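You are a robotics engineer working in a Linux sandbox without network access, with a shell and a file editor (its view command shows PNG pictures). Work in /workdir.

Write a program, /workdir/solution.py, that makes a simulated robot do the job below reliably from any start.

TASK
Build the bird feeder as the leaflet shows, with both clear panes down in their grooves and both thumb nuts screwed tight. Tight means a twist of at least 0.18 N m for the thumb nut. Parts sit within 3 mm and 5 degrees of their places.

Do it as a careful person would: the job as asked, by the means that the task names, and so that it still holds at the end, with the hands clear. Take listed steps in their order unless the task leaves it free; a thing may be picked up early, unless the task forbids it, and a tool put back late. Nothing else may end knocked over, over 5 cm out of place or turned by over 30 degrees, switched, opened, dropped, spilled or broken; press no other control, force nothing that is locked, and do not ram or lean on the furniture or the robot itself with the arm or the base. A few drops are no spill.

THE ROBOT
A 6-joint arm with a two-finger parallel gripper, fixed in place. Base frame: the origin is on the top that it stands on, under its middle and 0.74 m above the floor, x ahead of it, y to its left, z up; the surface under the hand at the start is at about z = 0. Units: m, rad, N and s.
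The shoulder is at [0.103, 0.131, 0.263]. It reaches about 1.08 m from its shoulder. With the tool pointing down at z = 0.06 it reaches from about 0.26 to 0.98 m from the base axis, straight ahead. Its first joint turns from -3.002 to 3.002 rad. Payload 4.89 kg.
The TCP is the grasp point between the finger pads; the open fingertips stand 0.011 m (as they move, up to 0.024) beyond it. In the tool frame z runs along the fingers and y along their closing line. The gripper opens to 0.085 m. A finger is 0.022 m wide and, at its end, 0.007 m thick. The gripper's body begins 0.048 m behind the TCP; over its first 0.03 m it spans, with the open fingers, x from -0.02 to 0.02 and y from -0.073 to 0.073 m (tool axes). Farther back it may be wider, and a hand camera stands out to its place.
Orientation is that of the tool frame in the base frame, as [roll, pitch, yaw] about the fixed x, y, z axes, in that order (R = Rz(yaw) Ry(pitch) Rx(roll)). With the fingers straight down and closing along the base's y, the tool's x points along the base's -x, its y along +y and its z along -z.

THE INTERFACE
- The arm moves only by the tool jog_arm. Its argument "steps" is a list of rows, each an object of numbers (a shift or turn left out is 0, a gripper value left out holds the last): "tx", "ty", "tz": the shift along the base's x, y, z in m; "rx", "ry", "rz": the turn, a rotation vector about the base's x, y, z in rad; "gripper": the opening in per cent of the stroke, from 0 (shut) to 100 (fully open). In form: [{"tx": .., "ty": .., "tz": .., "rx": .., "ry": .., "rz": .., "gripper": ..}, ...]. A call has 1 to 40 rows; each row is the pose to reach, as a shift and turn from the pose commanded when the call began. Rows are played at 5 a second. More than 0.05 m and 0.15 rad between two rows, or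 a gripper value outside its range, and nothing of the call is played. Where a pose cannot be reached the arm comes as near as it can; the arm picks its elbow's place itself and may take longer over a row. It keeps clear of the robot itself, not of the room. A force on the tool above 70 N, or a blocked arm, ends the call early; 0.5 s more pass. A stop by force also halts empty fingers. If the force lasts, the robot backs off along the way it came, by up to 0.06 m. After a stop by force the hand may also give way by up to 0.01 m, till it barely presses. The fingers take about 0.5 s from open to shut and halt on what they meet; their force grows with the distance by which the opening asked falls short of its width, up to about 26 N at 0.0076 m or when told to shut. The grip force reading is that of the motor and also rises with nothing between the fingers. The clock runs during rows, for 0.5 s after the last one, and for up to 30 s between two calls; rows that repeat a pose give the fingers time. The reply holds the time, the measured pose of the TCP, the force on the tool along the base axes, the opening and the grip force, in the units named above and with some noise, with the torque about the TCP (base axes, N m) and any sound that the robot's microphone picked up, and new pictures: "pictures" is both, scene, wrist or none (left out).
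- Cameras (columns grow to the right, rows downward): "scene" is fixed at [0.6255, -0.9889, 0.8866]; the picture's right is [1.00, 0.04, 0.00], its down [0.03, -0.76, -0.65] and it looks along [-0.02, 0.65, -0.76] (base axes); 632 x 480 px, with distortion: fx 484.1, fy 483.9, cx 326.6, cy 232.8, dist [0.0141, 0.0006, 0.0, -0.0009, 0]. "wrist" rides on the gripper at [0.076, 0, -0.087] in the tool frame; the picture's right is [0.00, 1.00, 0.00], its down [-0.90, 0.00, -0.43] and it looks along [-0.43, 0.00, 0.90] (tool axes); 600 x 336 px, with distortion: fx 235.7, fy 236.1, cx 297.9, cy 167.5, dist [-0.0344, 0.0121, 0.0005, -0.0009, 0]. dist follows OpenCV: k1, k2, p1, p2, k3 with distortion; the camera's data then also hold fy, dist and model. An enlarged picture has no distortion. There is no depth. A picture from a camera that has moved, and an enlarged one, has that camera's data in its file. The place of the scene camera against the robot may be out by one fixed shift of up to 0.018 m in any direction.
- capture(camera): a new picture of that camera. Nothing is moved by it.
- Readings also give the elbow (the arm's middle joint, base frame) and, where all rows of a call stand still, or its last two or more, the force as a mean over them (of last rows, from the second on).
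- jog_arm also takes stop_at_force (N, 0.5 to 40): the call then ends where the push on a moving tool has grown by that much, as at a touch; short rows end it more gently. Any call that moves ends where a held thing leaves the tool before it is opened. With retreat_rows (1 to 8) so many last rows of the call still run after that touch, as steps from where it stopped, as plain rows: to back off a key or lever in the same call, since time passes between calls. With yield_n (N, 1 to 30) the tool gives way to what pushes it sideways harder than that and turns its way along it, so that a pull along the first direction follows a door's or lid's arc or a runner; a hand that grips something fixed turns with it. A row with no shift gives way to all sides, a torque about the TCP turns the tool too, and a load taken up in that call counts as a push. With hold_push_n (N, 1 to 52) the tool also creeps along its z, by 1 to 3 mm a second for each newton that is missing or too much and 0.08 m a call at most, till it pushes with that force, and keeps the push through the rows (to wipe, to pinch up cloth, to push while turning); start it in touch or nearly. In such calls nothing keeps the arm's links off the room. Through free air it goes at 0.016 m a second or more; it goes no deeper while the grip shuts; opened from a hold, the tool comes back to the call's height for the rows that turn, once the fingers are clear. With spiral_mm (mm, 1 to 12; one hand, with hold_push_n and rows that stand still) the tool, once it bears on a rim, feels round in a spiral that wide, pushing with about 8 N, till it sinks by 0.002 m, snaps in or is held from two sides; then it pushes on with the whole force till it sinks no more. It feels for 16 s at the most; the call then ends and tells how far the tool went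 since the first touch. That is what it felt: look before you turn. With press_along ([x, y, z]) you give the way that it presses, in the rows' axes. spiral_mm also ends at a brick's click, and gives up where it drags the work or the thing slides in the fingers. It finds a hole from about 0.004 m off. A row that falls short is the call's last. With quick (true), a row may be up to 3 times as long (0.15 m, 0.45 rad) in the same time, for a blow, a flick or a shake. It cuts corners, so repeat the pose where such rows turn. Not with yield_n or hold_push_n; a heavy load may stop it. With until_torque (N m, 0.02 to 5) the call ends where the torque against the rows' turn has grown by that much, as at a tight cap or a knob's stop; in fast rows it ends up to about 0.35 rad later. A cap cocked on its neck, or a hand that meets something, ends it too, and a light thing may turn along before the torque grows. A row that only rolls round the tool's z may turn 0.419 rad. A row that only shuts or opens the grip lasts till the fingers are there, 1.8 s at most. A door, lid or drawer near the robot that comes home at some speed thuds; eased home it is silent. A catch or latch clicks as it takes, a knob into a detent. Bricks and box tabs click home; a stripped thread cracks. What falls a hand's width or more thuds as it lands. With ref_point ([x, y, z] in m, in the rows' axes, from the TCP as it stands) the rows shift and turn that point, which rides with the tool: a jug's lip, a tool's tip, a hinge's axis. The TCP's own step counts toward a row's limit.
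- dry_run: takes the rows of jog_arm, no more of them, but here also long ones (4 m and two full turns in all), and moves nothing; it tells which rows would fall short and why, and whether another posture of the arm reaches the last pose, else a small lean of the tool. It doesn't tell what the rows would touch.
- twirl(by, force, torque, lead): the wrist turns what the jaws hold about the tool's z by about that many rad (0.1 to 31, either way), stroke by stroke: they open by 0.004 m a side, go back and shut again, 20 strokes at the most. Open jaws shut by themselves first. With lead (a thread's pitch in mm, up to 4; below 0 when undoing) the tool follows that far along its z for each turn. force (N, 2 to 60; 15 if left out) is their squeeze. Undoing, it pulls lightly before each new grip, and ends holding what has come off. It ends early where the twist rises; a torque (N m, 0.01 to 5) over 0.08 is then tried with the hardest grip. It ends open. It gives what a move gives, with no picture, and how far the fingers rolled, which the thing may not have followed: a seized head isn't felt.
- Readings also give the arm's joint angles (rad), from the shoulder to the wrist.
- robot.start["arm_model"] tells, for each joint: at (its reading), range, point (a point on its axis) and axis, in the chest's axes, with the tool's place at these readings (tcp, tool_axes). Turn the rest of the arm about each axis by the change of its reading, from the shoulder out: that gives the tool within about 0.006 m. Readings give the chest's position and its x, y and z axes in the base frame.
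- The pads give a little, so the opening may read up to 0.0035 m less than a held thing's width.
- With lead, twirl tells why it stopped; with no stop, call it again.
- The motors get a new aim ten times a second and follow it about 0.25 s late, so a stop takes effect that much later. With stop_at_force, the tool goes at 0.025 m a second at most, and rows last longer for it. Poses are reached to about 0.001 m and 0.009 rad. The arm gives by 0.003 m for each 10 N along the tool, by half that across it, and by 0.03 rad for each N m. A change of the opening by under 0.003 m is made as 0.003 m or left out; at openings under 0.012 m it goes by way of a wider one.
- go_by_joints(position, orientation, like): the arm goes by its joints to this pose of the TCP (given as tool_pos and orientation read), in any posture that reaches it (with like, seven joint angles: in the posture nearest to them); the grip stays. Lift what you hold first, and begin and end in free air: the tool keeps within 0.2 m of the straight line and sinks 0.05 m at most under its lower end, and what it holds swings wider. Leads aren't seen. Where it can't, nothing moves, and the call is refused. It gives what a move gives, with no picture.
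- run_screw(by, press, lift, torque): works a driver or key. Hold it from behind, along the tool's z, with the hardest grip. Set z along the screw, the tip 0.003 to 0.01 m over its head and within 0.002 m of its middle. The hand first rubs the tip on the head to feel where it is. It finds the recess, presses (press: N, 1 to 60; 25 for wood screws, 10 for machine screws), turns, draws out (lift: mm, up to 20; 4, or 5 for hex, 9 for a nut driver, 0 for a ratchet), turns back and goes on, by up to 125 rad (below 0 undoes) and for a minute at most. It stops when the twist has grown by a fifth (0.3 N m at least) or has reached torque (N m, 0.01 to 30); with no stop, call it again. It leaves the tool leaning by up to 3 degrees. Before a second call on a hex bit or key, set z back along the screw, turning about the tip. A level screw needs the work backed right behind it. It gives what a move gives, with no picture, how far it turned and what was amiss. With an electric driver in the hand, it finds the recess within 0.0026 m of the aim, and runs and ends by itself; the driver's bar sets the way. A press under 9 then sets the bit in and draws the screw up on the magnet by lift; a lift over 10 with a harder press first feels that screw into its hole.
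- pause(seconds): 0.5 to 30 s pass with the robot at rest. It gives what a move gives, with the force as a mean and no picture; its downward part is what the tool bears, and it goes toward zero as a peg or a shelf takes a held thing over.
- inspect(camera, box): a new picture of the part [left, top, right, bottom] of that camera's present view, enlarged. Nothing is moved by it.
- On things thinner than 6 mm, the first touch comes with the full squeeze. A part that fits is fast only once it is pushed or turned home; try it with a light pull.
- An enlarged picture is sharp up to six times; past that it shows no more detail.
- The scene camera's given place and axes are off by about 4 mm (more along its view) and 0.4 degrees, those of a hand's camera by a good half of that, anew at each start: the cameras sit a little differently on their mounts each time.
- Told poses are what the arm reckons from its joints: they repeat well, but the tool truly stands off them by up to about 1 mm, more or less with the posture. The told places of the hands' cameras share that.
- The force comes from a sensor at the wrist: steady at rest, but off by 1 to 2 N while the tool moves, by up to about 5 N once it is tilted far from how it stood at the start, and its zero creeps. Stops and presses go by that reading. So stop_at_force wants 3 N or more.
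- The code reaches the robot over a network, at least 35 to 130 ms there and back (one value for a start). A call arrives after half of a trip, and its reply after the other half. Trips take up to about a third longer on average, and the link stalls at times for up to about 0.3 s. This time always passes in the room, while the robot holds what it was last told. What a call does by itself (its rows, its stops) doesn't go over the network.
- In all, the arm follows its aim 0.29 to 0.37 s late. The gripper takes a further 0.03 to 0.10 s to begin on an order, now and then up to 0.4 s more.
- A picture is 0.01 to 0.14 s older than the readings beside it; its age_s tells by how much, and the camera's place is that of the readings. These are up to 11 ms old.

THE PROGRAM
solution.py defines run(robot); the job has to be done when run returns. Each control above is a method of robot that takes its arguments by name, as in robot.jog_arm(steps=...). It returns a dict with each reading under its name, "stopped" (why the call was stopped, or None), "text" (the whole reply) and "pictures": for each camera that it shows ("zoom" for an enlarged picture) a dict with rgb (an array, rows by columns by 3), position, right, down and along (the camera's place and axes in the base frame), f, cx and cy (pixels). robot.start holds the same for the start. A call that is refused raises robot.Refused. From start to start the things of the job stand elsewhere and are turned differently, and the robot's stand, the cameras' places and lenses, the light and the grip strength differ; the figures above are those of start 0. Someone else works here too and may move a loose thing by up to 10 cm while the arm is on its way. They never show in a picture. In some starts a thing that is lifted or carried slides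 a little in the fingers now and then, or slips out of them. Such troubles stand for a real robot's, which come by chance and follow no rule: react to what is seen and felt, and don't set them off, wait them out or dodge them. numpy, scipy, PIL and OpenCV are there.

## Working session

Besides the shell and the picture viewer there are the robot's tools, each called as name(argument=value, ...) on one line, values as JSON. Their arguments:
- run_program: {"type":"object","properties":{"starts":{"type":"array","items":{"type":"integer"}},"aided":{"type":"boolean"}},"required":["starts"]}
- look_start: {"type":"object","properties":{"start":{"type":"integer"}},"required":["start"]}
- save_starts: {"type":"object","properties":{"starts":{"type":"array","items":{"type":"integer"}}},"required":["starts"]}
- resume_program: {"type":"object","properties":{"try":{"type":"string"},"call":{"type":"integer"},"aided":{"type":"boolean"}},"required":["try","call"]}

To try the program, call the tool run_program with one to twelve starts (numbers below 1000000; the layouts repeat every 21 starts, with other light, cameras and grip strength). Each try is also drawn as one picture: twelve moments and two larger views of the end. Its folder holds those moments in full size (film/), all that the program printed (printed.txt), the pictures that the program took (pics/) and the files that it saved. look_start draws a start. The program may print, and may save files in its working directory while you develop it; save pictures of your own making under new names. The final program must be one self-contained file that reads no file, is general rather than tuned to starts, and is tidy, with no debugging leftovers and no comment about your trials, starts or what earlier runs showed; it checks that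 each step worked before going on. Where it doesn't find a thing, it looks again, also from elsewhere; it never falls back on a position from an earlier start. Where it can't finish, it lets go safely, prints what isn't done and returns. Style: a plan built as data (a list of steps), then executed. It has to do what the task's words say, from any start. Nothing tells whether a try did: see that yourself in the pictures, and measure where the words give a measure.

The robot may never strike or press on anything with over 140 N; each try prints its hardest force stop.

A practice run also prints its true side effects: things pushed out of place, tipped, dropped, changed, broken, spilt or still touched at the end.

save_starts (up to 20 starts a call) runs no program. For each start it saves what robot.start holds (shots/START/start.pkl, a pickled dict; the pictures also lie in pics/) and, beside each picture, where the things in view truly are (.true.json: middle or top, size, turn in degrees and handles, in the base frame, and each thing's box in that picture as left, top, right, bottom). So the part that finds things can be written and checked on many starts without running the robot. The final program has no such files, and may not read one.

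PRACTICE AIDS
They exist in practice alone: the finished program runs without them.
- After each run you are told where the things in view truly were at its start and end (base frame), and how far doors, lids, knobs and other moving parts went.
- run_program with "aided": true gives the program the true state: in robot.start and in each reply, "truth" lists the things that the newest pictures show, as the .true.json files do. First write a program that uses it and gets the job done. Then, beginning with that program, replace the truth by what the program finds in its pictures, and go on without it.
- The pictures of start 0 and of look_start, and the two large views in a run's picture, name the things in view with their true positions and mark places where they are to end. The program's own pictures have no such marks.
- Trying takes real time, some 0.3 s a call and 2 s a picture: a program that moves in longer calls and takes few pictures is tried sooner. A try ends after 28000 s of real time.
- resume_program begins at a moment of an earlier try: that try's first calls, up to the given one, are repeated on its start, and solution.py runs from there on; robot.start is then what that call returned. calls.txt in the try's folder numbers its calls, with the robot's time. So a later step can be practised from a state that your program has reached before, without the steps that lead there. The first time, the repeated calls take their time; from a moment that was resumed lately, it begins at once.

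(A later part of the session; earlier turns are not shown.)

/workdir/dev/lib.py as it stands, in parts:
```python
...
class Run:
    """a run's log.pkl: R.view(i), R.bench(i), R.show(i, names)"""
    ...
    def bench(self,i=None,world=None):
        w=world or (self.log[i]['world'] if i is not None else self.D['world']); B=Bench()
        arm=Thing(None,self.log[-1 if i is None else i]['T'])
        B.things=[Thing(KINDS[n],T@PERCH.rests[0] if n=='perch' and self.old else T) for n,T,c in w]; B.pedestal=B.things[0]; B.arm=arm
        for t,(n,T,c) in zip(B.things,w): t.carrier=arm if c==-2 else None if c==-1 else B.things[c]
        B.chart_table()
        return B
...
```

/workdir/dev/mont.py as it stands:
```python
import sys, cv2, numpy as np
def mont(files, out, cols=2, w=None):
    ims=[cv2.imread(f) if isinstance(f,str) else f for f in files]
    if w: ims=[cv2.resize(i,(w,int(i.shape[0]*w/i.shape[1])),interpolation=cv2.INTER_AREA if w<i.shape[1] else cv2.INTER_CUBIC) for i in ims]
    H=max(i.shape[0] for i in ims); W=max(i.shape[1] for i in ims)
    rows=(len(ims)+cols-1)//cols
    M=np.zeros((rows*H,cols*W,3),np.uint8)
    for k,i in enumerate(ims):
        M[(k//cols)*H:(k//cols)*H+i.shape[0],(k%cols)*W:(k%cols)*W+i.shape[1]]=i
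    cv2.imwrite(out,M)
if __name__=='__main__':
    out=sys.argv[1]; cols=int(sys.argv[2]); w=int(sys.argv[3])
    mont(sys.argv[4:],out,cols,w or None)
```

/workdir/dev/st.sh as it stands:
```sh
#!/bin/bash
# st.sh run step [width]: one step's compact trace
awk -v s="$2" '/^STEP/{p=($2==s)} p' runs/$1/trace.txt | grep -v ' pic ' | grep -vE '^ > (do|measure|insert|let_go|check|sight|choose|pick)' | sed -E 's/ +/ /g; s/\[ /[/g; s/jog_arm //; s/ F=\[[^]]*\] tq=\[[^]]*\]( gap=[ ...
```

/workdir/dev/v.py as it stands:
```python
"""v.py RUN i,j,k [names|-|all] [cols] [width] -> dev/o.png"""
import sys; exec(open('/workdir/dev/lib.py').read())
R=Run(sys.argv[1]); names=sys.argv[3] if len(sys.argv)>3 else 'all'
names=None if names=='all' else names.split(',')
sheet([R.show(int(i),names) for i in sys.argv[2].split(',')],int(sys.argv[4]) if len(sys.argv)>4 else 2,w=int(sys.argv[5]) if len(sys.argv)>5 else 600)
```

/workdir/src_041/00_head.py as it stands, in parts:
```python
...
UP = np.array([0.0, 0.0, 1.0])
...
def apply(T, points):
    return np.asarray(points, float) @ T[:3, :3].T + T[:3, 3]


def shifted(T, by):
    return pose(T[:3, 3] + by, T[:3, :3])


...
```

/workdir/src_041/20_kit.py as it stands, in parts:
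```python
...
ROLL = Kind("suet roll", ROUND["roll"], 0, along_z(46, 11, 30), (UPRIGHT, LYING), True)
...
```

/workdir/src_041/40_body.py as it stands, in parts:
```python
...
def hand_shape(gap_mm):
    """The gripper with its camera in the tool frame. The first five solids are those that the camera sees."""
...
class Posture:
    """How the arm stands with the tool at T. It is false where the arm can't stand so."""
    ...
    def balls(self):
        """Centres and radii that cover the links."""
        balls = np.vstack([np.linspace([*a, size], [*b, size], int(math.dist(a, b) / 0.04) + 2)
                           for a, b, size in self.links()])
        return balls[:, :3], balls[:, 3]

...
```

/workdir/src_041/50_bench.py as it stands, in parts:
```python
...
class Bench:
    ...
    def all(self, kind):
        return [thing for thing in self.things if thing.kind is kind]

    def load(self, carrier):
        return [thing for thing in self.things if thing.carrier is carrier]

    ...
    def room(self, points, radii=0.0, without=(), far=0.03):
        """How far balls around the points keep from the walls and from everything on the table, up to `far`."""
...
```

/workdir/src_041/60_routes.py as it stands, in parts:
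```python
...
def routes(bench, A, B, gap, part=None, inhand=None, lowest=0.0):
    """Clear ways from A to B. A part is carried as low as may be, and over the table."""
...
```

```bash
cd /workdir; dev/st.sh 041_start97 8 200 | head -70
```

```text
STEP 8 suet roll call 251
 > advance suet roll suet roll c251
 < choose cost 6.4 pinch (0, 0, 30) lean 53 open 62 berth feeder floor
 #254 n=18 d=[166.2 -396.2 104.2] at [835.7 -699.5 210.4] gap=62.1 g=0 
 #255 n=27 stop_a=10 d=[0. 0.1 -128. ] at [836.1 -699. 82. ] gap=62.1 g=0 
 fit[sight] suet roll m=0.77 n=456 moved [2.2 -1. 0.4] [-0.01, 0.02, -0.0]
 sure? 0.77+0.96 at [843. -703.2 0.4]
 #259 n=2 d=[0.1 1. 0.4] at [836.1 -698.1 82.2] gap=62.1 g=0 
 #260 n=13 stop_a=6 d=[0. 0. -45.4] at [835.9 -698.1 36.9] gap=62.1 g=0 
 #261 n=2 d=[0. 0. 0.] at [835.9 -698. 37. ] F=[1.3 0.6 0.6] gap=45.5 g=39 
 #263 n=38 d=[-333.5 344. 68.9] at [502.5 -354.2 105.9] F=[0.5 0.3 -0.3] gap=45.3 g=38 
 #264 n=16 d=[-93. 138.4 42.7] at [409.8 -215.8 148.1] F=[-0.1 -0.2 -1. ] gap=45.3 g=38 
 fit[refit] feeder floor m=0.34 n=841 moved [-0.1 -0.4 -0.2] [0.0, 0.02, 0.43]
 fit[refit] feeder floor m=0.50 n=1002 moved [-1.6 -1.7 0.6] [0.03, 0.02, 0.52]
 fit[measure] suet roll m=0.42 n=295 moved [3.1 0.3 0.2] [0.09, -2.22, 0.01]
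 ! measure: the suet roll sits askew in the fingers
 > advance suet roll suet roll c267
 > free_hand 
 #269 n=38 d=[113.1 287.4 -26.1] at [521.8 71.5 122.7] F=[0.3 0.5 -0.2] gap=45.3 g=38 
 #270 n=8 d=[9.5 42.3 -33.1] at [531.9 113.6 88.9] F=[1.3 0.1 -0.6] gap=45.3 g=39 
 #271 n=15 stop_a=6 d=[0. 0. -31.9] at [531.8 113.7 64.8] F=[0.9 0.1 -0.8] gap=45.3 g=38 STOP row 11 (touch)
 #272 n=12 stop_a=6 d=[0.2 0.2 -6. ] at [531.6 113.8 64.7] F=[1.2 0.7 0.4] gap=45.3 g=39 STOP row 6 (touch)
 #273 n=2 d=[0. 0. 0.] at [531.6 113.8 64.7] gap=57.3 g=0 
 > advance suet roll suet roll c273
 > find_part suet roll 
 #275 n=14 d=[-56.6 -17. 165.9] at [475.5 96.7 231. ] gap=85.1 g=0 
 #279 n=17 d=[85. -47.6 -0.2] at [560.7 48.9 230.3] gap=85.1 g=0 
 > make_out suet roll 
 fit[best_of] suet roll m=0.39 n=278 moved [0.2 -1.6 -3.6] [-4.6, 0.18, 0.0]
 fit[best_of] suet roll m=0.89 n=1154 moved [-1. 3. 0.] [6.11, 1.23, -0.0]
 fit[best_of] suet roll m=0.89 n=1158 moved [1.5 3.1 0.5] [4.79, -2.7, -0.0]
 fit[best_of] suet roll m=0.89 n=1154 moved [0. 0. 0.] [0.02, -0.0, 0.0]
 fit[best_of] suet roll m=0.89 n=1154 moved [-0. 0. 0.] [0.01, 0.03, 0.0]
 fit[best_of] suet roll m=0.89 n=1154 moved [0. -0. -0.] [-0.01, -0.03, -0.0]
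 fit[best_of] suet roll m=0.89 n=1154 moved [-0. 0. -0.] [0.01, 0.01, -0.0]
 fit[best_of] suet roll m=0.49 n=1166 moved [1.4 0.5 1.2] [1.12, -0.05, 0.0]
 fit[best_of] suet roll m=0.51 n=1164 moved [0.2 0.3 -0.2] [2.34, -1.34, -0.0]
 fit[best_of] suet roll m=0.50 n=1164 moved [-0.1 -0.3 -0.1] [-2.45, 1.29, -0.0]
 fit[best_of] suet roll m=0.49 n=1165 moved [-1.2 -0.4 -1.2] [-1.19, -0.18, -0.0]
 fit[best_of] suet roll m=0.51 n=1164 moved [0.9 -1.6 0.2] [-2.44, -1.3, 0.0]
 fit[best_of] suet roll m=0.49 n=1166 moved [1.4 0.5 -1.2] [1.24, 0.05, -0.0]
 fit[best_of] suet roll m=0.49 n=1165 moved [-1.4 -0.6 1.2] [-1.15, 0.12, 0.0]
 fit[best_of] suet roll m=0.51 n=1164 moved [-0.8 1.6 0.3] [2.39, 1.41, 0.0]
 fit[best_of] suet roll m=0.51 n=1164 moved [-0.3 0.2 -0.2] [1.3, 2.41, -0.0]
 fit[best_of] suet roll m=0.49 n=1165 moved [0.4 -1.3 -1.2] [0.17, -1.25, -0.0]
 fit[best_of] suet roll m=0.89 n=1154 moved [0. -0. -0.] [0.01, -0.0, -0.0]
 fit[best_of] suet roll m=0.89 n=1154 moved [-0. 0. -0.] [-0.01, 0.03, -0.0]
 fit[best_of] suet roll m=0.49 n=1165 moved [0.6 -1.4 1.2] [-0.1, -1.15, 0.0]
 fit[best_of] suet roll m=0.51 n=1164 moved [1.6 0.9 0.2] [1.31, -2.48, 0.0]
 fit[best_of] suet roll m=0.51 n=1164 moved [-1.6 -0.9 0.2] [-1.34, 2.47, 0.0]
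 fit[best_of] suet roll m=0.51 n=1164 moved [0.3 -0.1 -0.1] [-1.33, -2.44, -0.0]
 fit[best_of] suet roll m=0.49 n=1166 moved [-0.4 1.3 -1.2] [-0.12, 1.17, -0.0]
 fit[best_of] suet roll m=0.49 n=1165 moved [-0.5 1.4 1.2] [0.12, 1.15, 0.0]
 fit[best_of] suet roll m=0.89 n=1154 moved [-0. 0. 0.] [0.01, 0.01, 0.0]
 fit[best_of] suet roll m=0.89 n=1154 moved [0. -0. -0.] [-0.02, -0.02, 0.0]
 < make_out m=0.89 c=0.95 n=1154 [542.1 111.2 0.3] [0.44, -0.35, -56.35]
 sure? 0.89+0.95 at [542.1 111.2 0.3]
 sure? 0.89+0.95 at [542.1 111.2 0.3]
 sure? 0.89+0.95 at [542.1 111.2 0.3]
 < found [541.9 111.1 0. ] [0.0, -0.0, 23.64] 
 > audit 
 #284 n=15 d=[-79.7 -321.5 64.1] at [481.1 -271.9 294.8] gap=85.1 g=0 
 #288 n=25 d=[85. 80.6 -22.9] at [565.7 -191.5 271.9] gap=85.1 g=0 
 #289 n=5 d=[9.6 11.8 22.8] at [575.5 -179.8 294.6] gap=85.1 g=0 
 fit[refit] feeder floor m=0.56 n=3680 moved [0.5 2.6 0.3] [-0.04, 0.01, 1.19]
 fit[refit] feeder floor m=0.77 n=3704 moved [0.2 -0.2 0.5] [-0.03, 0.02, 0.09]
 > review 
 fit[review] seed wedge m=0.93 n=648 moved [-0.3 -0.5 1.2] [0.11, 0.07, -0.02]
 fit[review] perch m=0.96 n=456 moved [1.3 -0.2 0.1] [0.04, -0.22, 0.0]
 fit[review] perch m=0.90 n=452 moved [1.2 0.5 -0.1] [0.19, -0.21, 0.0]
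```

```bash
cd /workdir; cat dev/moved.py; python3 - <<'E'
import pickle,numpy as np
d=pickle.load(open('/workdir/runs/041_start97/log.pkl','rb'))
last=None
for i,l in enumerate(d['log']):
    t=l['truth']
    if not t: continue
    t=t if isinstance(t,list) else t['things']
    f=[x for x in t if x.get('name')=='feeder floor']
    if f:
        k=(tuple(f[0].get('centre',f[0].get('middle'))),f[0].get('yaw'))
        if k!=last: print(i,l['call'],l['tag'],l['cam'],k)
        last=k
E
awk '/^STEP 7/,/^STEP 9/' runs/041_start97/trace.txt | grep -E '#2(4[0-9]|5[0-9]|6[0-7]) ' | cut -c1-170
```

```text
"""moved.py RUN..: things whose true place changed between two pictures while not being the part at work"""
import sys,pickle,math,re
for run in sys.argv[1:]:
    D=pickle.load(open(f'/workdir/runs/{run}/log.pkl','rb')); first={}; out=[]; said=set()
    steps=[(int(c),int(s),n) for s,n,c in re.findall(r'STEP (\d+) (.*?) call (\d+)',open(f'/workdir/runs/{run}/trace.txt').read())]
    for l in D['log']:
        for t in l['truth'] or []:
            c=t['centre']
            if l['call']<steps[0][0]: first.setdefault(t['name'],[]).append(c); continue
            st=[s for s in steps if s[0]<=l['call']][-1]
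            if t['name'] in first and t['foot_top_z'][0]<0.016 and all(math.dist(c,p)>0.012 for p in first[t['name']]) and math.dist(c[:2],first['feeder floor'][0][:2])>(0.15 if t['name']!='feeder floor' else 0):
                near=min(first[t['name']],key=lambda p:math.dist(c,p)); first[t['name']].append(c)
                out.append('%s by %.0f to %s tilt %s (step %d %s, %s #%d)'%(t['name'],math.dist(c,near)*1000,c[:2],t['tilt'],st[1],st[2],l['tag'],l['call']))
    print(run,*out,sep='\n   ')
0 2 survey scene ((0.542, -0.256, 0.085), -39.0)
105 265 measure wrist ((0.532, -0.222, 0.085), -44.0)
234 575 measure wrist ((0.533, -0.222, 0.085), -44.0)
237 581 measure wrist ((0.529, -0.223, 0.085), -45.0)
240 586 measure wrist ((0.528, -0.223, 0.085), -45.0)
246 598 measure wrist ((0.528, -0.226, 0.085), -45.0)
249 604 measure wrist ((0.527, -0.226, 0.085), -45.0)
304 733 check wrist ((0.527, -0.227, 0.085), -46.0)
322 780 check wrist ((0.526, -0.225, 0.085), -46.0)
   #241 jog_arm n=32  d=[-25.6 318.  112. ] t=393 at [ 669.4 -302.4  152.9] F=[-0.3  0.2 -0.5] tq=[-0.04, -0.04, -0.02] gap=46.0 g=39 
   #242 pic 96 wrist 
   #243 pic 97 wrist zoom
   #244 pic 98 scene zoom
   #245 jog_arm n=5 stop_a=8 d=[  0.4  -0.6 -17.4] t=395 at [ 669.7 -302.6  136. ] F=[-0.4 -0.6 -0.1] tq=[0.08, -0.05, 0.01] gap=46.0 g=38 
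   #246 jog_arm n=29 stop_a=6 d=[  0.   -0.  -78.6] t=402 at [ 669.7 -303.2   59.2] F=[ 0.1 -0.1  1. ] tq=[0.02, 0.07, 0.0] gap=46.0 g=38 STOP stopped in row 29 (touch)
   #247 jog_arm n=2  d=[0. 0. 0.] t=403 at [ 669.7 -303.2   59.2] F=[-0.2  0.3  0.6] tq=[-0.04, -0.01, 0.0] gap=62.1 g=0 
   #248 jog_arm n=5  d=[ 0.   0.  46.6] t=405 at [ 669.4 -302.9  105.9] F=[-0.3 -0.3  0.2] tq=[0.05, -0.04, -0.03] gap=62.1 g=0 
   #249 pic 99 wrist 
   #250 pic 100 wrist zoom
   #251 pic 101 scene zoom
   #254 jog_arm n=18  d=[ 166.2 -396.2  104.2] t=412 at [ 835.7 -699.5  210.4] F=[0.6 0.5 0.3] tq=[-0.02, 0.04, -0.04] gap=62.1 g=0 
   #255 jog_arm n=27 stop_a=10 d=[   0.     0.1 -128. ] t=418 at [ 836.1 -699.    82. ] F=[0.8 0.8 0.5] tq=[-0.01, 0.08, -0.09] gap=62.1 g=0 
   #256 pic 102 wrist 
   #257 pic 103 wrist zoom
   #258 pic 104 scene 
   #259 jog_arm n=2  d=[0.1 1.  0.4] t=419 at [ 836.1 -698.1   82.2] F=[0.6 0.2 0.3] tq=[0.03, 0.05, -0.02] gap=62.1 g=0 
   #260 jog_arm n=13 stop_a=6 d=[  0.    0.  -45.4] t=422 at [ 835.9 -698.1   36.9] F=[1.3 0.4 0.8] tq=[0.05, 0.14, -0.07] gap=62.1 g=0 
   #261 jog_arm n=2  d=[0. 0. 0.] t=424 at [ 835.9 -698.    37. ] F=[1.3 0.6 0.6] tq=[0.01, 0.12, -0.09] gap=45.5 g=39 
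   #263 jog_arm n=38  d=[-333.5  344.    68.9] t=433 at [ 502.5 -354.2  105.9] F=[ 0.5  0.3 -0.3] tq=[0.04, 0.03, -0.03] gap=45.3 g=38 
   #264 jog_arm n=16  d=[-93.  138.4  42.7] t=437 at [ 409.8 -215.8  148.1] F=[-0.1 -0.2 -1. ] tq=[0.11, -0.05, -0.02] gap=45.3 g=38 
   #265 pic 105 wrist 
   #266 pic 106 wrist zoom
   #267 pic 107 scene zoom
```

```bash
cd /workdir; cat > dev/t32.py <<'E'
exec(open('/workdir/dev/lib.py').read())
R=Run('041_start97'); B=R.bench(104); l=R.log[105]
part=[t for t in B.all(ROLL) if not t.carrier][0]
W=l['world']; inh=[T for n,T,c in W if c==-2][0]
A=shifted(R.log[104]['T'],-UP*0.0453); G=l['T']
print(A[:3,2],G[:3,2],A[:3,0],G[:3,0])
for n,path in enumerate(routes(B,A,G,0.0455,part,inh)):
    print('route',n,len(path))
    if n>1: break
    for T in path[::2]:
        P=Posture(T); c,r=P.balls()
        pts=apply(T,hand_shape(45).skin)
        print(T[:3,3]*1000,'z',T[:3,2],'hand %.0f arm %.0f'%(B.room(pts,0,(part,),0.1)*1000,B.room(c,r,(part,B.pedestal),0.1)*1000),'wrist',P.wrist*1000,'knuckle',P.knuckle*1000)
print(apply(B.things[1].T,[(0.07,0,0.168),(-0.07,0,0.168)])*1000)
E
python3 dev/t32.py; ls runs/041_start97/film; cat /tmp/bash_jobs.1000/972e31eac7b6/rc
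```

```text
[ 0.65 -0.46 -0.61] [ 0.5   0.61 -0.61] [-0.5   0.35 -0.79] [-0.39 -0.47 -0.79]
route 0 49
[ 836.1 -699.    36.7] z [ 0.65 -0.46 -0.61] hand 24 arm 18 wrist [ 679.73 -587.92  184.27] knuckle [ 535.24 -619.71  106.37]
[ 825.5  -689.48   63.6 ] z [ 0.65 -0.46 -0.61] hand 26 arm 45 wrist [ 669.13 -578.41  211.17] knuckle [ 524.52 -609.7   133.3 ]
[ 804.1  -670.61   63.6 ] z [ 0.65 -0.46 -0.61] hand 22 arm 45 wrist [ 647.73 -559.54  211.17] knuckle [ 502.85 -589.75  133.37]
[ 782.53 -651.87   64.11] z [ 0.65 -0.46 -0.61] hand 23 arm 38 wrist [ 626.17 -540.8   211.67] knuckle [ 481.   -569.81  133.95]
[ 760.92 -633.17   63.6 ] z [ 0.65 -0.46 -0.61] hand 21 arm 28 wrist [ 604.56 -522.1   211.17] knuckle [ 459.09 -549.8   133.53]
[ 739.37 -614.42   63.6 ] z [ 0.65 -0.46 -0.61] hand 26 arm 28 wrist [ 583.01 -503.35  211.17] knuckle [ 437.23 -529.65  133.63]
[ 717.99 -595.54   63.6 ] z [ 0.65 -0.46 -0.61] hand 25 arm 29 wrist [ 561.62 -484.47  211.17] knuckle [ 415.53 -509.29  133.73]
[ 696.86 -576.46   68.71] z [ 0.65 -0.46 -0.61] hand 27 arm 34 wrist [ 540.49 -465.38  216.28] knuckle [ 394.08 -488.66  138.95]
[ 676.06 -557.1    63.6 ] z [ 0.65 -0.46 -0.61] hand 28 arm 29 wrist [ 519.7  -446.02  211.17] knuckle [ 372.99 -467.73  133.96]
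[ 655.67 -537.41   63.6 ] z [ 0.67 -0.42 -0.61] hand 33 arm 30 wrist [ 493.61 -434.84  211.17] knuckle [ 345.71 -451.68  135.03]
[ 635.75 -517.36   70.45] z [ 0.72 -0.34 -0.61] hand 34 arm 41 wrist [ 462.69 -434.69  218.04] knuckle [ 312.44 -441.82  145.04]
[ 616.32 -496.91   72.45] z [ 0.75 -0.25 -0.61] hand 31 arm 48 wrist [ 434.72 -435.29  220.06] knuckle [ 282.13 -431.63  151.79]
[ 597.43 -476.03   72.45] z [ 0.78 -0.16 -0.61] hand 25 arm 57 wrist [ 409.82 -436.34  220.07] knuckle [ 255.06 -421.06  158.66]
[ 579.08 -454.74   79.6 ] z [ 0.79 -0.07 -0.61] hand 31 arm 54 wrist [ 388.11 -437.53  227.24] knuckle [ 231.5  -410.31  175.39]
[ 561.28 -433.04   81.6 ] z [ 0.79  0.02 -0.61] hand 25 arm 52 wrist [ 369.62 -438.54  229.25] knuckle [ 211.7  -400.02  190.11]
[ 543.99 -410.95  103.29] z [ 0.78  0.12 -0.61] hand 39 arm 93 wrist [ 354.34 -439.09  250.95] knuckle [ 195.86 -391.22  227.49]
[ 527.19 -388.51  105.3 ] z [ 0.76  0.21 -0.61] hand 41 arm 100 wrist [ 342.21 -438.89  252.99] knuckle [ 184.05 -384.97  247.05]
[ 510.82 -365.78  105.92] z [ 0.73  0.3  -0.61] hand 42 arm 100 wrist [ 333.11 -437.68  253.62] knuckle [ 176.01 -381.61  265.12]
[ 494.83 -342.8   105.98] z [ 0.69  0.38 -0.61] hand 42 arm 100 wrist [ 326.89 -435.22  253.69] knuckle [ 171.26 -380.44  280.78]
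[ 479.14 -319.66  105.96] z [ 0.64  0.46 -0.61] hand 42 arm 100 wrist [ 323.32 -431.29  253.68] knuckle [ 169.21 -380.16  293.58]
[ 463.67 -296.43  105.99] z [ 0.58  0.53 -0.61] hand 42 arm 100 wrist [ 322.16 -425.71  253.73] knuckle [ 169.4  -379.54  303.61]
[ 448.31 -273.2   105.77] z [ 0.52  0.6  -0.61] hand 30 arm 99 wrist [ 323.11 -418.31  253.53] knuckle [ 171.43 -377.72  310.99]
[ 432.99 -250.08  145.37] z [ 0.5   0.61 -0.61] hand 37 arm 100 wrist [ 311.26 -398.11  293.13] knuckle [ 160.5  -357.08  352.68]
[ 417.57 -227.16  147.41] z [ 0.5   0.61 -0.61] hand 32 arm 100 wrist [ 295.84 -375.18  295.17] knuckle [ 146.16 -331.89  355.81]
[ 409.8 -215.8  148.1] z [ 0.5   0.61 -0.61] hand 36 arm 100 wrist [ 288.07 -363.83  295.86] knuckle [ 139.   -319.27  357.1 ]
route 1 49
[ 836.1 -699.    36.7] z [ 0.65 -0.46 -0.61] hand 24 arm 18 wrist [ 679.73 -587.92  184.27] knuckle [ 535.24 -619.71  106.37]
[ 825.5  -689.48   63.6 ] z [ 0.66 -0.44 -0.61] hand 26 arm 45 wrist [ 665.6  -583.57  211.17] knuckle [ 520.46 -613.42  133.72]
[ 804.1  -670.61   63.6 ] z [ 0.69 -0.39 -0.61] hand 27 arm 47 wrist [ 637.64 -575.35  211.18] knuckle [ 491.11 -600.97  134.84]
[ 782.53 -651.87   63.6 ] z [ 0.71 -0.35 -0.61] hand 29 arm 44 wrist [ 610.22 -567.66  211.19] knuckle [ 462.19 -588.55  136.31]
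[ 760.92 -633.17   63.6 ] z [ 0.73 -0.3  -0.61] hand 31 arm 39 wrist [ 583.5  -560.38  211.2 ] knuckle [ 433.89 -576.01  138.19]
[ 739.37 -614.42   64.03] z [ 0.75 -0.25 -0.61] hand 25 arm 47 wrist [ 557.59 -553.35  211.64] knuckle [ 406.36 -563.24  141.01]
[ 717.99 -595.54   68.69] z [ 0.77 -0.2  -0.61] hand 27 arm 54 wrist [ 532.61 -546.45  216.3 ] knuckle [ 379.75 -550.12  148.65]
[ 696.86 -576.46   68.76] z [ 0.78 -0.15 -0.61] hand 27 arm 61 wrist [ 508.68 -539.55  216.38] knuckle [ 354.23 -536.58  152.42]
[ 676.06 -557.1    68.75] z [ 0.79 -0.1  -0.61] hand 27 arm 66 wrist [ 485.89 -532.54  216.38] knuckle [ 329.92 -522.58  156.95]
[ 655.67 -537.41   68.73] z [ 0.79 -0.05 -0.61] hand 27 arm 70 wrist [ 464.31 -525.3   216.37] knuckle [ 306.98 -508.14  162.44]
[ 635.75 -517.36   72.45] z [ 0.79  0.   -0.61] hand 31 arm 74 wrist [ 444.01 -517.75  220.1 ] knuckle [ 285.52 -493.35  172.75]
[ 616.32 -496.91   72.45] z [ 0.79  0.05 -0.61] hand 31 arm 83 wrist [ 425.02 -509.79  220.11] knuckle [ 265.65 -478.36  180.49]
[ 597.43 -476.03   72.45] z [ 0.79  0.1  -0.61] hand 30 arm 93 wrist [ 407.38 -501.36  220.12] knuckle [ 247.48 -463.42  189.32]
[ 579.08 -454.74   79.61] z [ 0.78  0.16 -0.61] hand 29 arm 84 wrist [ 391.1  -492.4   227.29] knuckle [ 231.07 -448.78  206.25]
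[ 561.28 -433.04   82.22] z [ 0.76  0.21 -0.61] hand 23 arm 87 wrist [ 376.15 -482.87  229.9 ] knuckle [ 216.4  -434.67  219.27]
[ 543.99 -410.95  103.85] z [ 0.75  0.26 -0.61] hand 40 arm 100 wrist [ 362.51 -472.74  251.54] knuckle [ 203.43 -421.26  251.53]
[ 527.19 -388.51  105.37] z [ 0.73  0.3  -0.61] hand 41 arm 100 wrist [ 350.13 -461.99  253.07] knuckle [ 192.04 -408.56  263.49]
[ 510.82 -365.78  105.98] z [ 0.71  0.35 -0.61] hand 42 arm 100 wrist [ 338.93 -450.64  253.68] knuckle [ 182.05 -396.47  273.93]
[ 494.83 -342.8   105.98] z [ 0.69  0.4  -0.61] hand 42 arm 100 wrist [ 328.84 -438.68  253.69] knuckle [ 173.29 -384.78  282.89]
[ 479.14 -319.66  105.96] z [ 0.66  0.44 -0.61] hand 42 arm 100 wrist [ 319.76 -426.15  253.68] knuckle [ 165.56 -373.27  290.83]
[ 463.67 -296.43  105.99] z [ 0.63  0.48 -0.61] hand 42 arm 97 wrist [ 311.57 -413.08  253.72] knuckle [ 158.67 -361.74  297.79]
[ 448.31 -273.2   105.31] z [ 0.6   0.52 -0.61] hand 30 arm 86 wrist [ 304.16 -399.52  253.05] knuckle [ 152.48 -350.02  303.05]
[ 432.99 -250.08  145.36] z [ 0.56  0.56 -0.61] hand 39 arm 100 wrist [ 297.37 -385.52  293.11] knuckle [ 146.82 -338.    348.17]
[ 417.57 -227.16  147.41] z [ 0.52  0.59 -0.61] hand 32 arm 100 wrist [ 291.08 -371.14  295.16] knuckle [ 141.54 -325.61  354.51]
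[ 409.8 -215.8  148.1] z [ 0.5   0.61 -0.61] hand 36 arm 100 wrist [ 288.07 -363.83  295.86] knuckle [ 139.   -319.27  357.1 ]
route 2 54
[[ 596.37 -300.21  168.  ]
 [ 488.32 -211.19  168.  ]]
00_0s.png
01_93s.png
02_187s.png
03_269s.png
04_464s.png
05_605s.png
06_762s.png
07_917s.png
08_1200s.png
09_1329s.png
10_1485s.png
11_1686s.pngcat: /tmp/bash_jobs.1000/972e31eac7b6/rc: No such file or directory
```

```bash
cd /workdir; python3 dev/v.py 041_start97 104,107,105,106 all 2 700
```

```text
(no output)
```

View /workdir/dev/o.png

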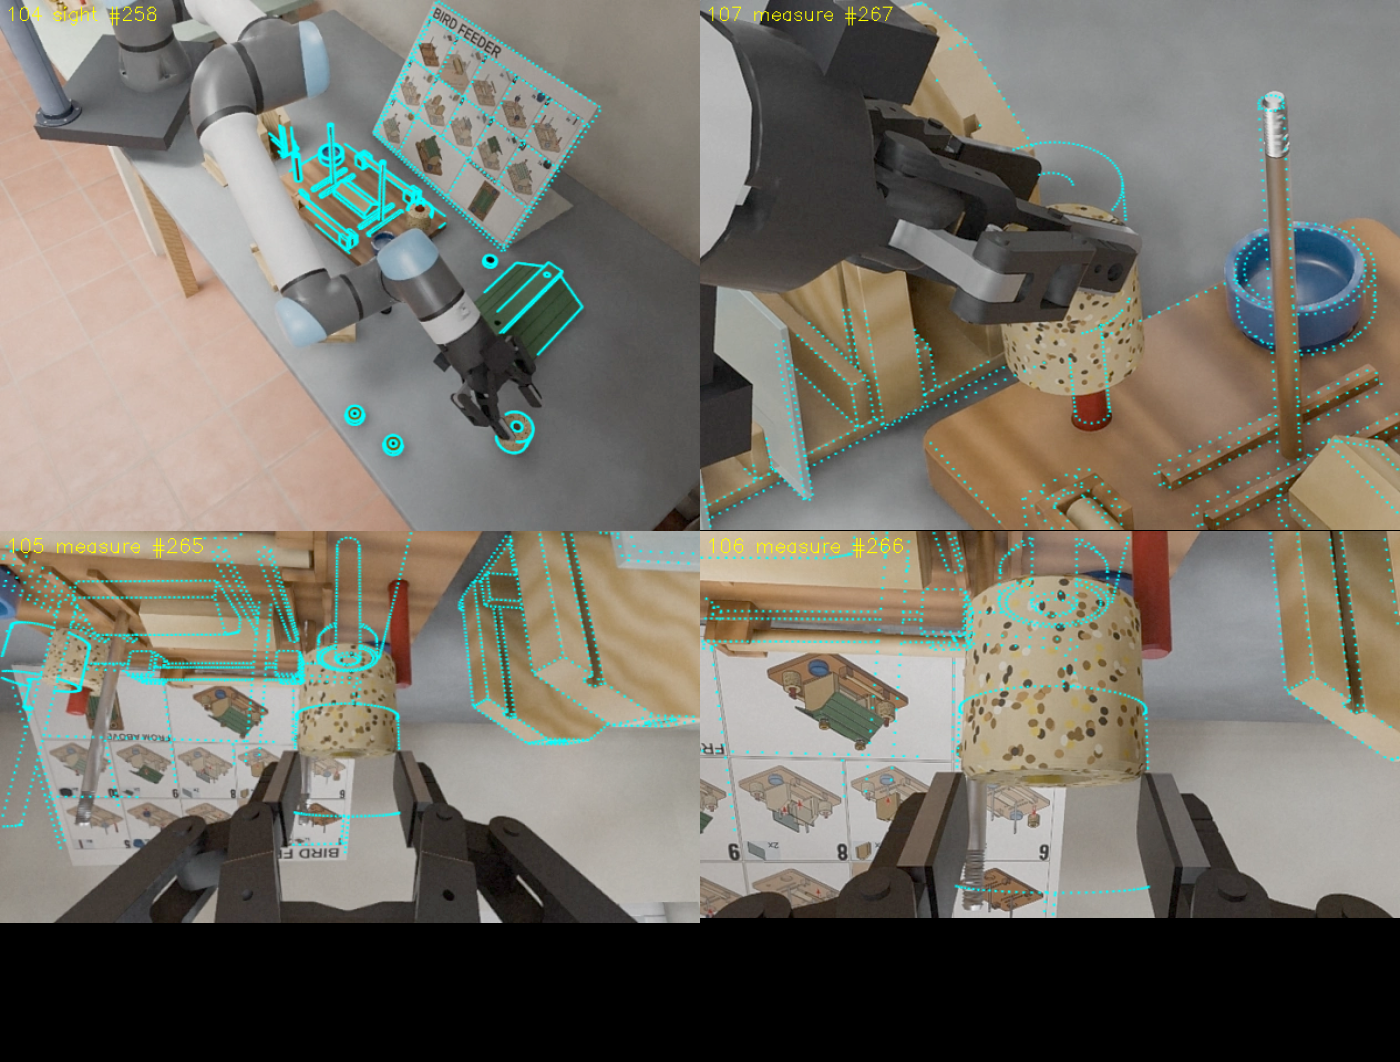

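```bash
cd /workdir; awk '/^STEP 7/,/^STEP 8/' runs/041_start93/trace.txt | sed -n 1,62p | cut -c1-200;  python3 - <<'E'
import pickle,numpy as np
d=pickle.load(open('/workdir/runs/041_start93/log.pkl','rb'))
for i,l in enumerate(d['log']):
    if 200<l['call']<225 and l['truth']:
        print(i,l['call'],[(x['centre'],x['tilt']) for x in l['truth'] if x['name']=='suet roll'])
E
```

```text
STEP 7 suet roll call 189 t=300
 > advance suet roll suet roll c189
 > choose suet roll suet roll 
 < choose cost 4.9 pinch (0, 0, 30) lean 45 open 62 berth feeder floor
   #192 jog_arm n=20  d=[ 408.3 -399.1   78.8] t=306 at [ 853.8 -664.1  210.5] F=[-0.2 -1.8  1.3] tq=[0.26, 0.09, 0.12] gap=62.5 g=0 
   #193 jog_arm n=27 stop_a=10 d=[   0.     0.1 -126.9] t=312 at [ 853.8 -664.1   83.3] F=[-0.4 -2.   1.4] tq=[0.28, 0.08, 0.17] gap=62.5 g=0 
 > sight suet roll 
   #194 pic 79 wrist 
   #195 pic 80 wrist zoom
   fit[sight] suet roll m=0.86 n=456 moved [0.  0.  0.6] [0.0, 0.02, -0.0]
   sure? 0.86+0.97 at [ 860.5 -667.9    0.6]
   #196 pic 81 scene 
 > pick suet roll  
   #197 jog_arm n=2  d=[0.1 0.1 0.6] t=314 at [ 853.8 -664.1   83.4] F=[-0.4 -1.7  1.7] tq=[0.26, 0.09, 0.14] gap=62.5 g=0 
   #198 jog_arm n=13 stop_a=6 d=[  0.    0.  -45.6] t=317 at [ 854.1 -664.    37.8] F=[-0.8 -1.7  1.5] tq=[0.26, 0.04, 0.17] gap=62.5 g=0 
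   #199 jog_arm n=2  d=[0. 0. 0.] t=318 at [ 854.1 -664.    38. ] F=[-0.5 -2.5  1.3] tq=[0.32, 0.02, 0.2] gap=45.5 g=36 
   #201 jog_arm n=38  d=[-144.9  302.5  221.8] t=327 at [ 709.4 -361.4  260.4] F=[-0.5  0.5  0.8] tq=[0.15, -0.11, 0.08] gap=45.5 g=36 
   #202 jog_arm n=9  d=[  -7.9   10.9 -110.3] t=330 at [ 701.5 -350.7  149.6] F=[-1.1  0.8  0.9] tq=[0.1, -0.18, 0.16] gap=45.5 g=35 
 > insert  
 > measure  
   #203 pic 82 wrist 
   #204 pic 83 wrist zoom
   fit[refit] feeder floor m=0.86 n=490 moved [-0.4  0.4  0.3] [-0.03, 0.0, 0.1]
   #205 pic 84 scene zoom
   fit[overlook] group m=0.82 n=509 moved [-0. -0. -0.] [0.0, -0.0, -0.0]
   fit[measure] suet roll m=0.76 n=517 moved [-0.9 -0.1 -0.5] [0.07, 0.47, 0.0]
   fit[measure] suet roll m=0.88 n=514 moved [ 1.1 -0.1 -2.8] [-0.02, 0.54, 0.0]
   fit[measure] suet roll m=0.43 n=526 moved [-1.4 -0.1  0. ] [-0.0, 1.5, 0.0]
   fit[measure] suet roll m=0.45 n=554 moved [-3.1 -0.2 -0.4] [-0.16, 2.54, 0.01]
   fit[measure] suet roll m=0.46 n=566 moved [-0.7 -0.2  0.1] [-0.34, 0.66, 0.0]
   fit[measure] suet roll m=0.43 n=586 moved [-0.8 -0.2  0.5] [-0.18, 1.11, 0.0]
   fit[measure] suet roll m=0.41 n=621 moved [ 2.   0.  -0.4] [0.08, -1.81, -0.0]
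   #206 jog_arm n=5 stop_a=8 d=[  0.2   2.  -19.4] t=332 at [ 701.4 -348.7  130.3] F=[-0.7  1.   0.9] tq=[0.1, -0.13, 0.12] gap=45.5 g=36 
   #207 jog_arm n=29 stop_a=6 d=[  0.    0.  -78.5] t=338 at [ 701.5 -348.5   56. ] F=[-0.8  1.1  2.3] tq=[0.13, -0.12, 0.13] gap=45.5 g=36 STOP stopped in row 29 (touch)
   #208 jog_arm n=8 stop_a=6 d=[-0.   0.  -4.1] t=340 at [ 701.6 -348.5   56. ] F=[-0.8  0.6  3. ] tq=[0.21, -0.13, 0.12] gap=45.5 g=35 STOP stopped in row 7 (touch)
 > measure  
   #209 pic 85 wrist 
   #210 pic 86 wrist zoom
   fit[refit] feeder floor m=0.81 n=414 moved [-0.2 -0.9  0.5] [-0.02, 0.02, 0.05]
   #211 pic 87 scene zoom
   fit[overlook] group m=0.78 n=587 moved [ 0. -0.  0.] [0.0, 0.0, -0.0]
   fit[measure] suet roll m=0.84 n=468 moved [ 0.5 -0.4  0. ] [0.17, 0.09, 0.0]
   fit[measure] suet roll m=0.59 n=355 moved [-0.5  0.1 -0. ] [-0.43, 0.76, 0.0]
   fit[measure] suet roll m=0.88 n=474 moved [-1.5 -0.2  2.4] [0.11, 1.27, 0.0]
   fit[measure] suet roll m=0.67 n=316 moved [-0.   0.   0.4] [0.2, -0.83, -0.0]
   fit[measure] suet roll m=0.63 n=310 moved [-0.5  0.  -0.9] [0.07, 0.13, 0.0]
   fit[measure] suet roll m=0.56 n=312 moved [ 0.1 -0.2 -0.2] [-0.43, -0.31, -0.0]
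   fit[measure] suet roll m=0.65 n=316 moved [-0.5  0.1 -0.3] [0.12, 1.28, 0.0]
   fit[measure] suet roll m=0.84 n=468 moved [ 2.5 -0.4  0.1] [0.18, -3.84, -0.01]
   fit[measure] suet roll m=0.59 n=357 moved [0.8 0.  0.1] [-0.03, 0.67, 0.0]
   fit[measure] suet roll m=0.79 n=422 moved [1.4 0.1 2.2] [0.28, -2.17, -0.01]
   fit[measure] suet roll m=0.66 n=311 moved [-0.9  0.1  0.1] [0.23, 0.58, 0.0]
   fit[measure] suet roll m=0.61 n=309 moved [ 0.4  0.  -0.1] [0.03, -0.51, -0.0]
   fit[measure] suet roll m=0.61 n=314 moved [ 0.2  0.  -0.3] [0.19, 0.93, -0.0]
   fit[measure] suet roll m=0.61 n=316 moved [ 1.  -0.1  0.3] [-0.14, -0.36, 0.0]
   fit[measure] suet roll m=0.74 n=472 moved [ 0.4 -0.4 -1. ] [-0.01, 0.76, 0.0]
   fit[measure] suet roll m=0.49 n=468 moved [ 3.1  0.2 -1.6] [-0.22, -3.91, -0.01]
   fit[measure] suet roll m=0.69 n=451 moved [-1.4  0.1  1.1] [0.24, 0.75, 0.0]
   fit[measure] suet roll m=0.63 n=312 moved [-1.3  0.1 -0.2] [0.2, 0.42, 0.0]
   fit[measure] suet roll m=0.62 n=309 moved [-0.3  0.  -0. ] [0.02, 0.24, 0.0]
   fit[measure] suet roll m=0.57 n=315 moved [-0.6  0.2  0. ] [0.35, 1.17, 0.01]
   fit[measure] suet roll m=0.59 n=315 moved [-0.7 -0.  -0.2] [-0.17, 1.3, -0.0]
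82 203 [([0.713, -0.772, 0.023], 0), ([0.7, -0.358, 0.134], 0)]
83 204 [([0.713, -0.772, 0.023], 0), ([0.7, -0.358, 0.134], 0)]
84 205 [([0.713, -0.772, 0.023], 0), ([0.7, -0.358, 0.134], 0)]
85 209 [([0.713, -0.772, 0.023], 0), ([0.7, -0.356, 0.041], 0)]
86 210 [([0.713, -0.772, 0.023], 0), ([0.7, -0.356, 0.041], 0)]
87 211 [([0.713, -0.772, 0.023], 0), ([0.7, -0.356, 0.041], 0)]
88 214 [([0.713, -0.772, 0.023], 0), ([0.701, -0.356, 0.041], 0)]
89 215 [([0.713, -0.772, 0.023], 0), ([0.701, -0.356, 0.041], 0)]
90 216 [([0.713, -0.772, 0.023], 0), ([0.701, -0.356, 0.041], 0)]
91 219 [([0.713, -0.772, 0.023], 0), ([0.701, -0.356, 0.041], 0)]
92 220 [([0.713, -0.772, 0.023], 0), ([0.701, -0.356, 0.041], 0)]
93 221 [([0.713, -0.772, 0.023], 0), ([0.701, -0.356, 0.041], 0)]
94 224 [([0.713, -0.772, 0.023], 0), ([0.7, -0.356, 0.128], 1)]
```

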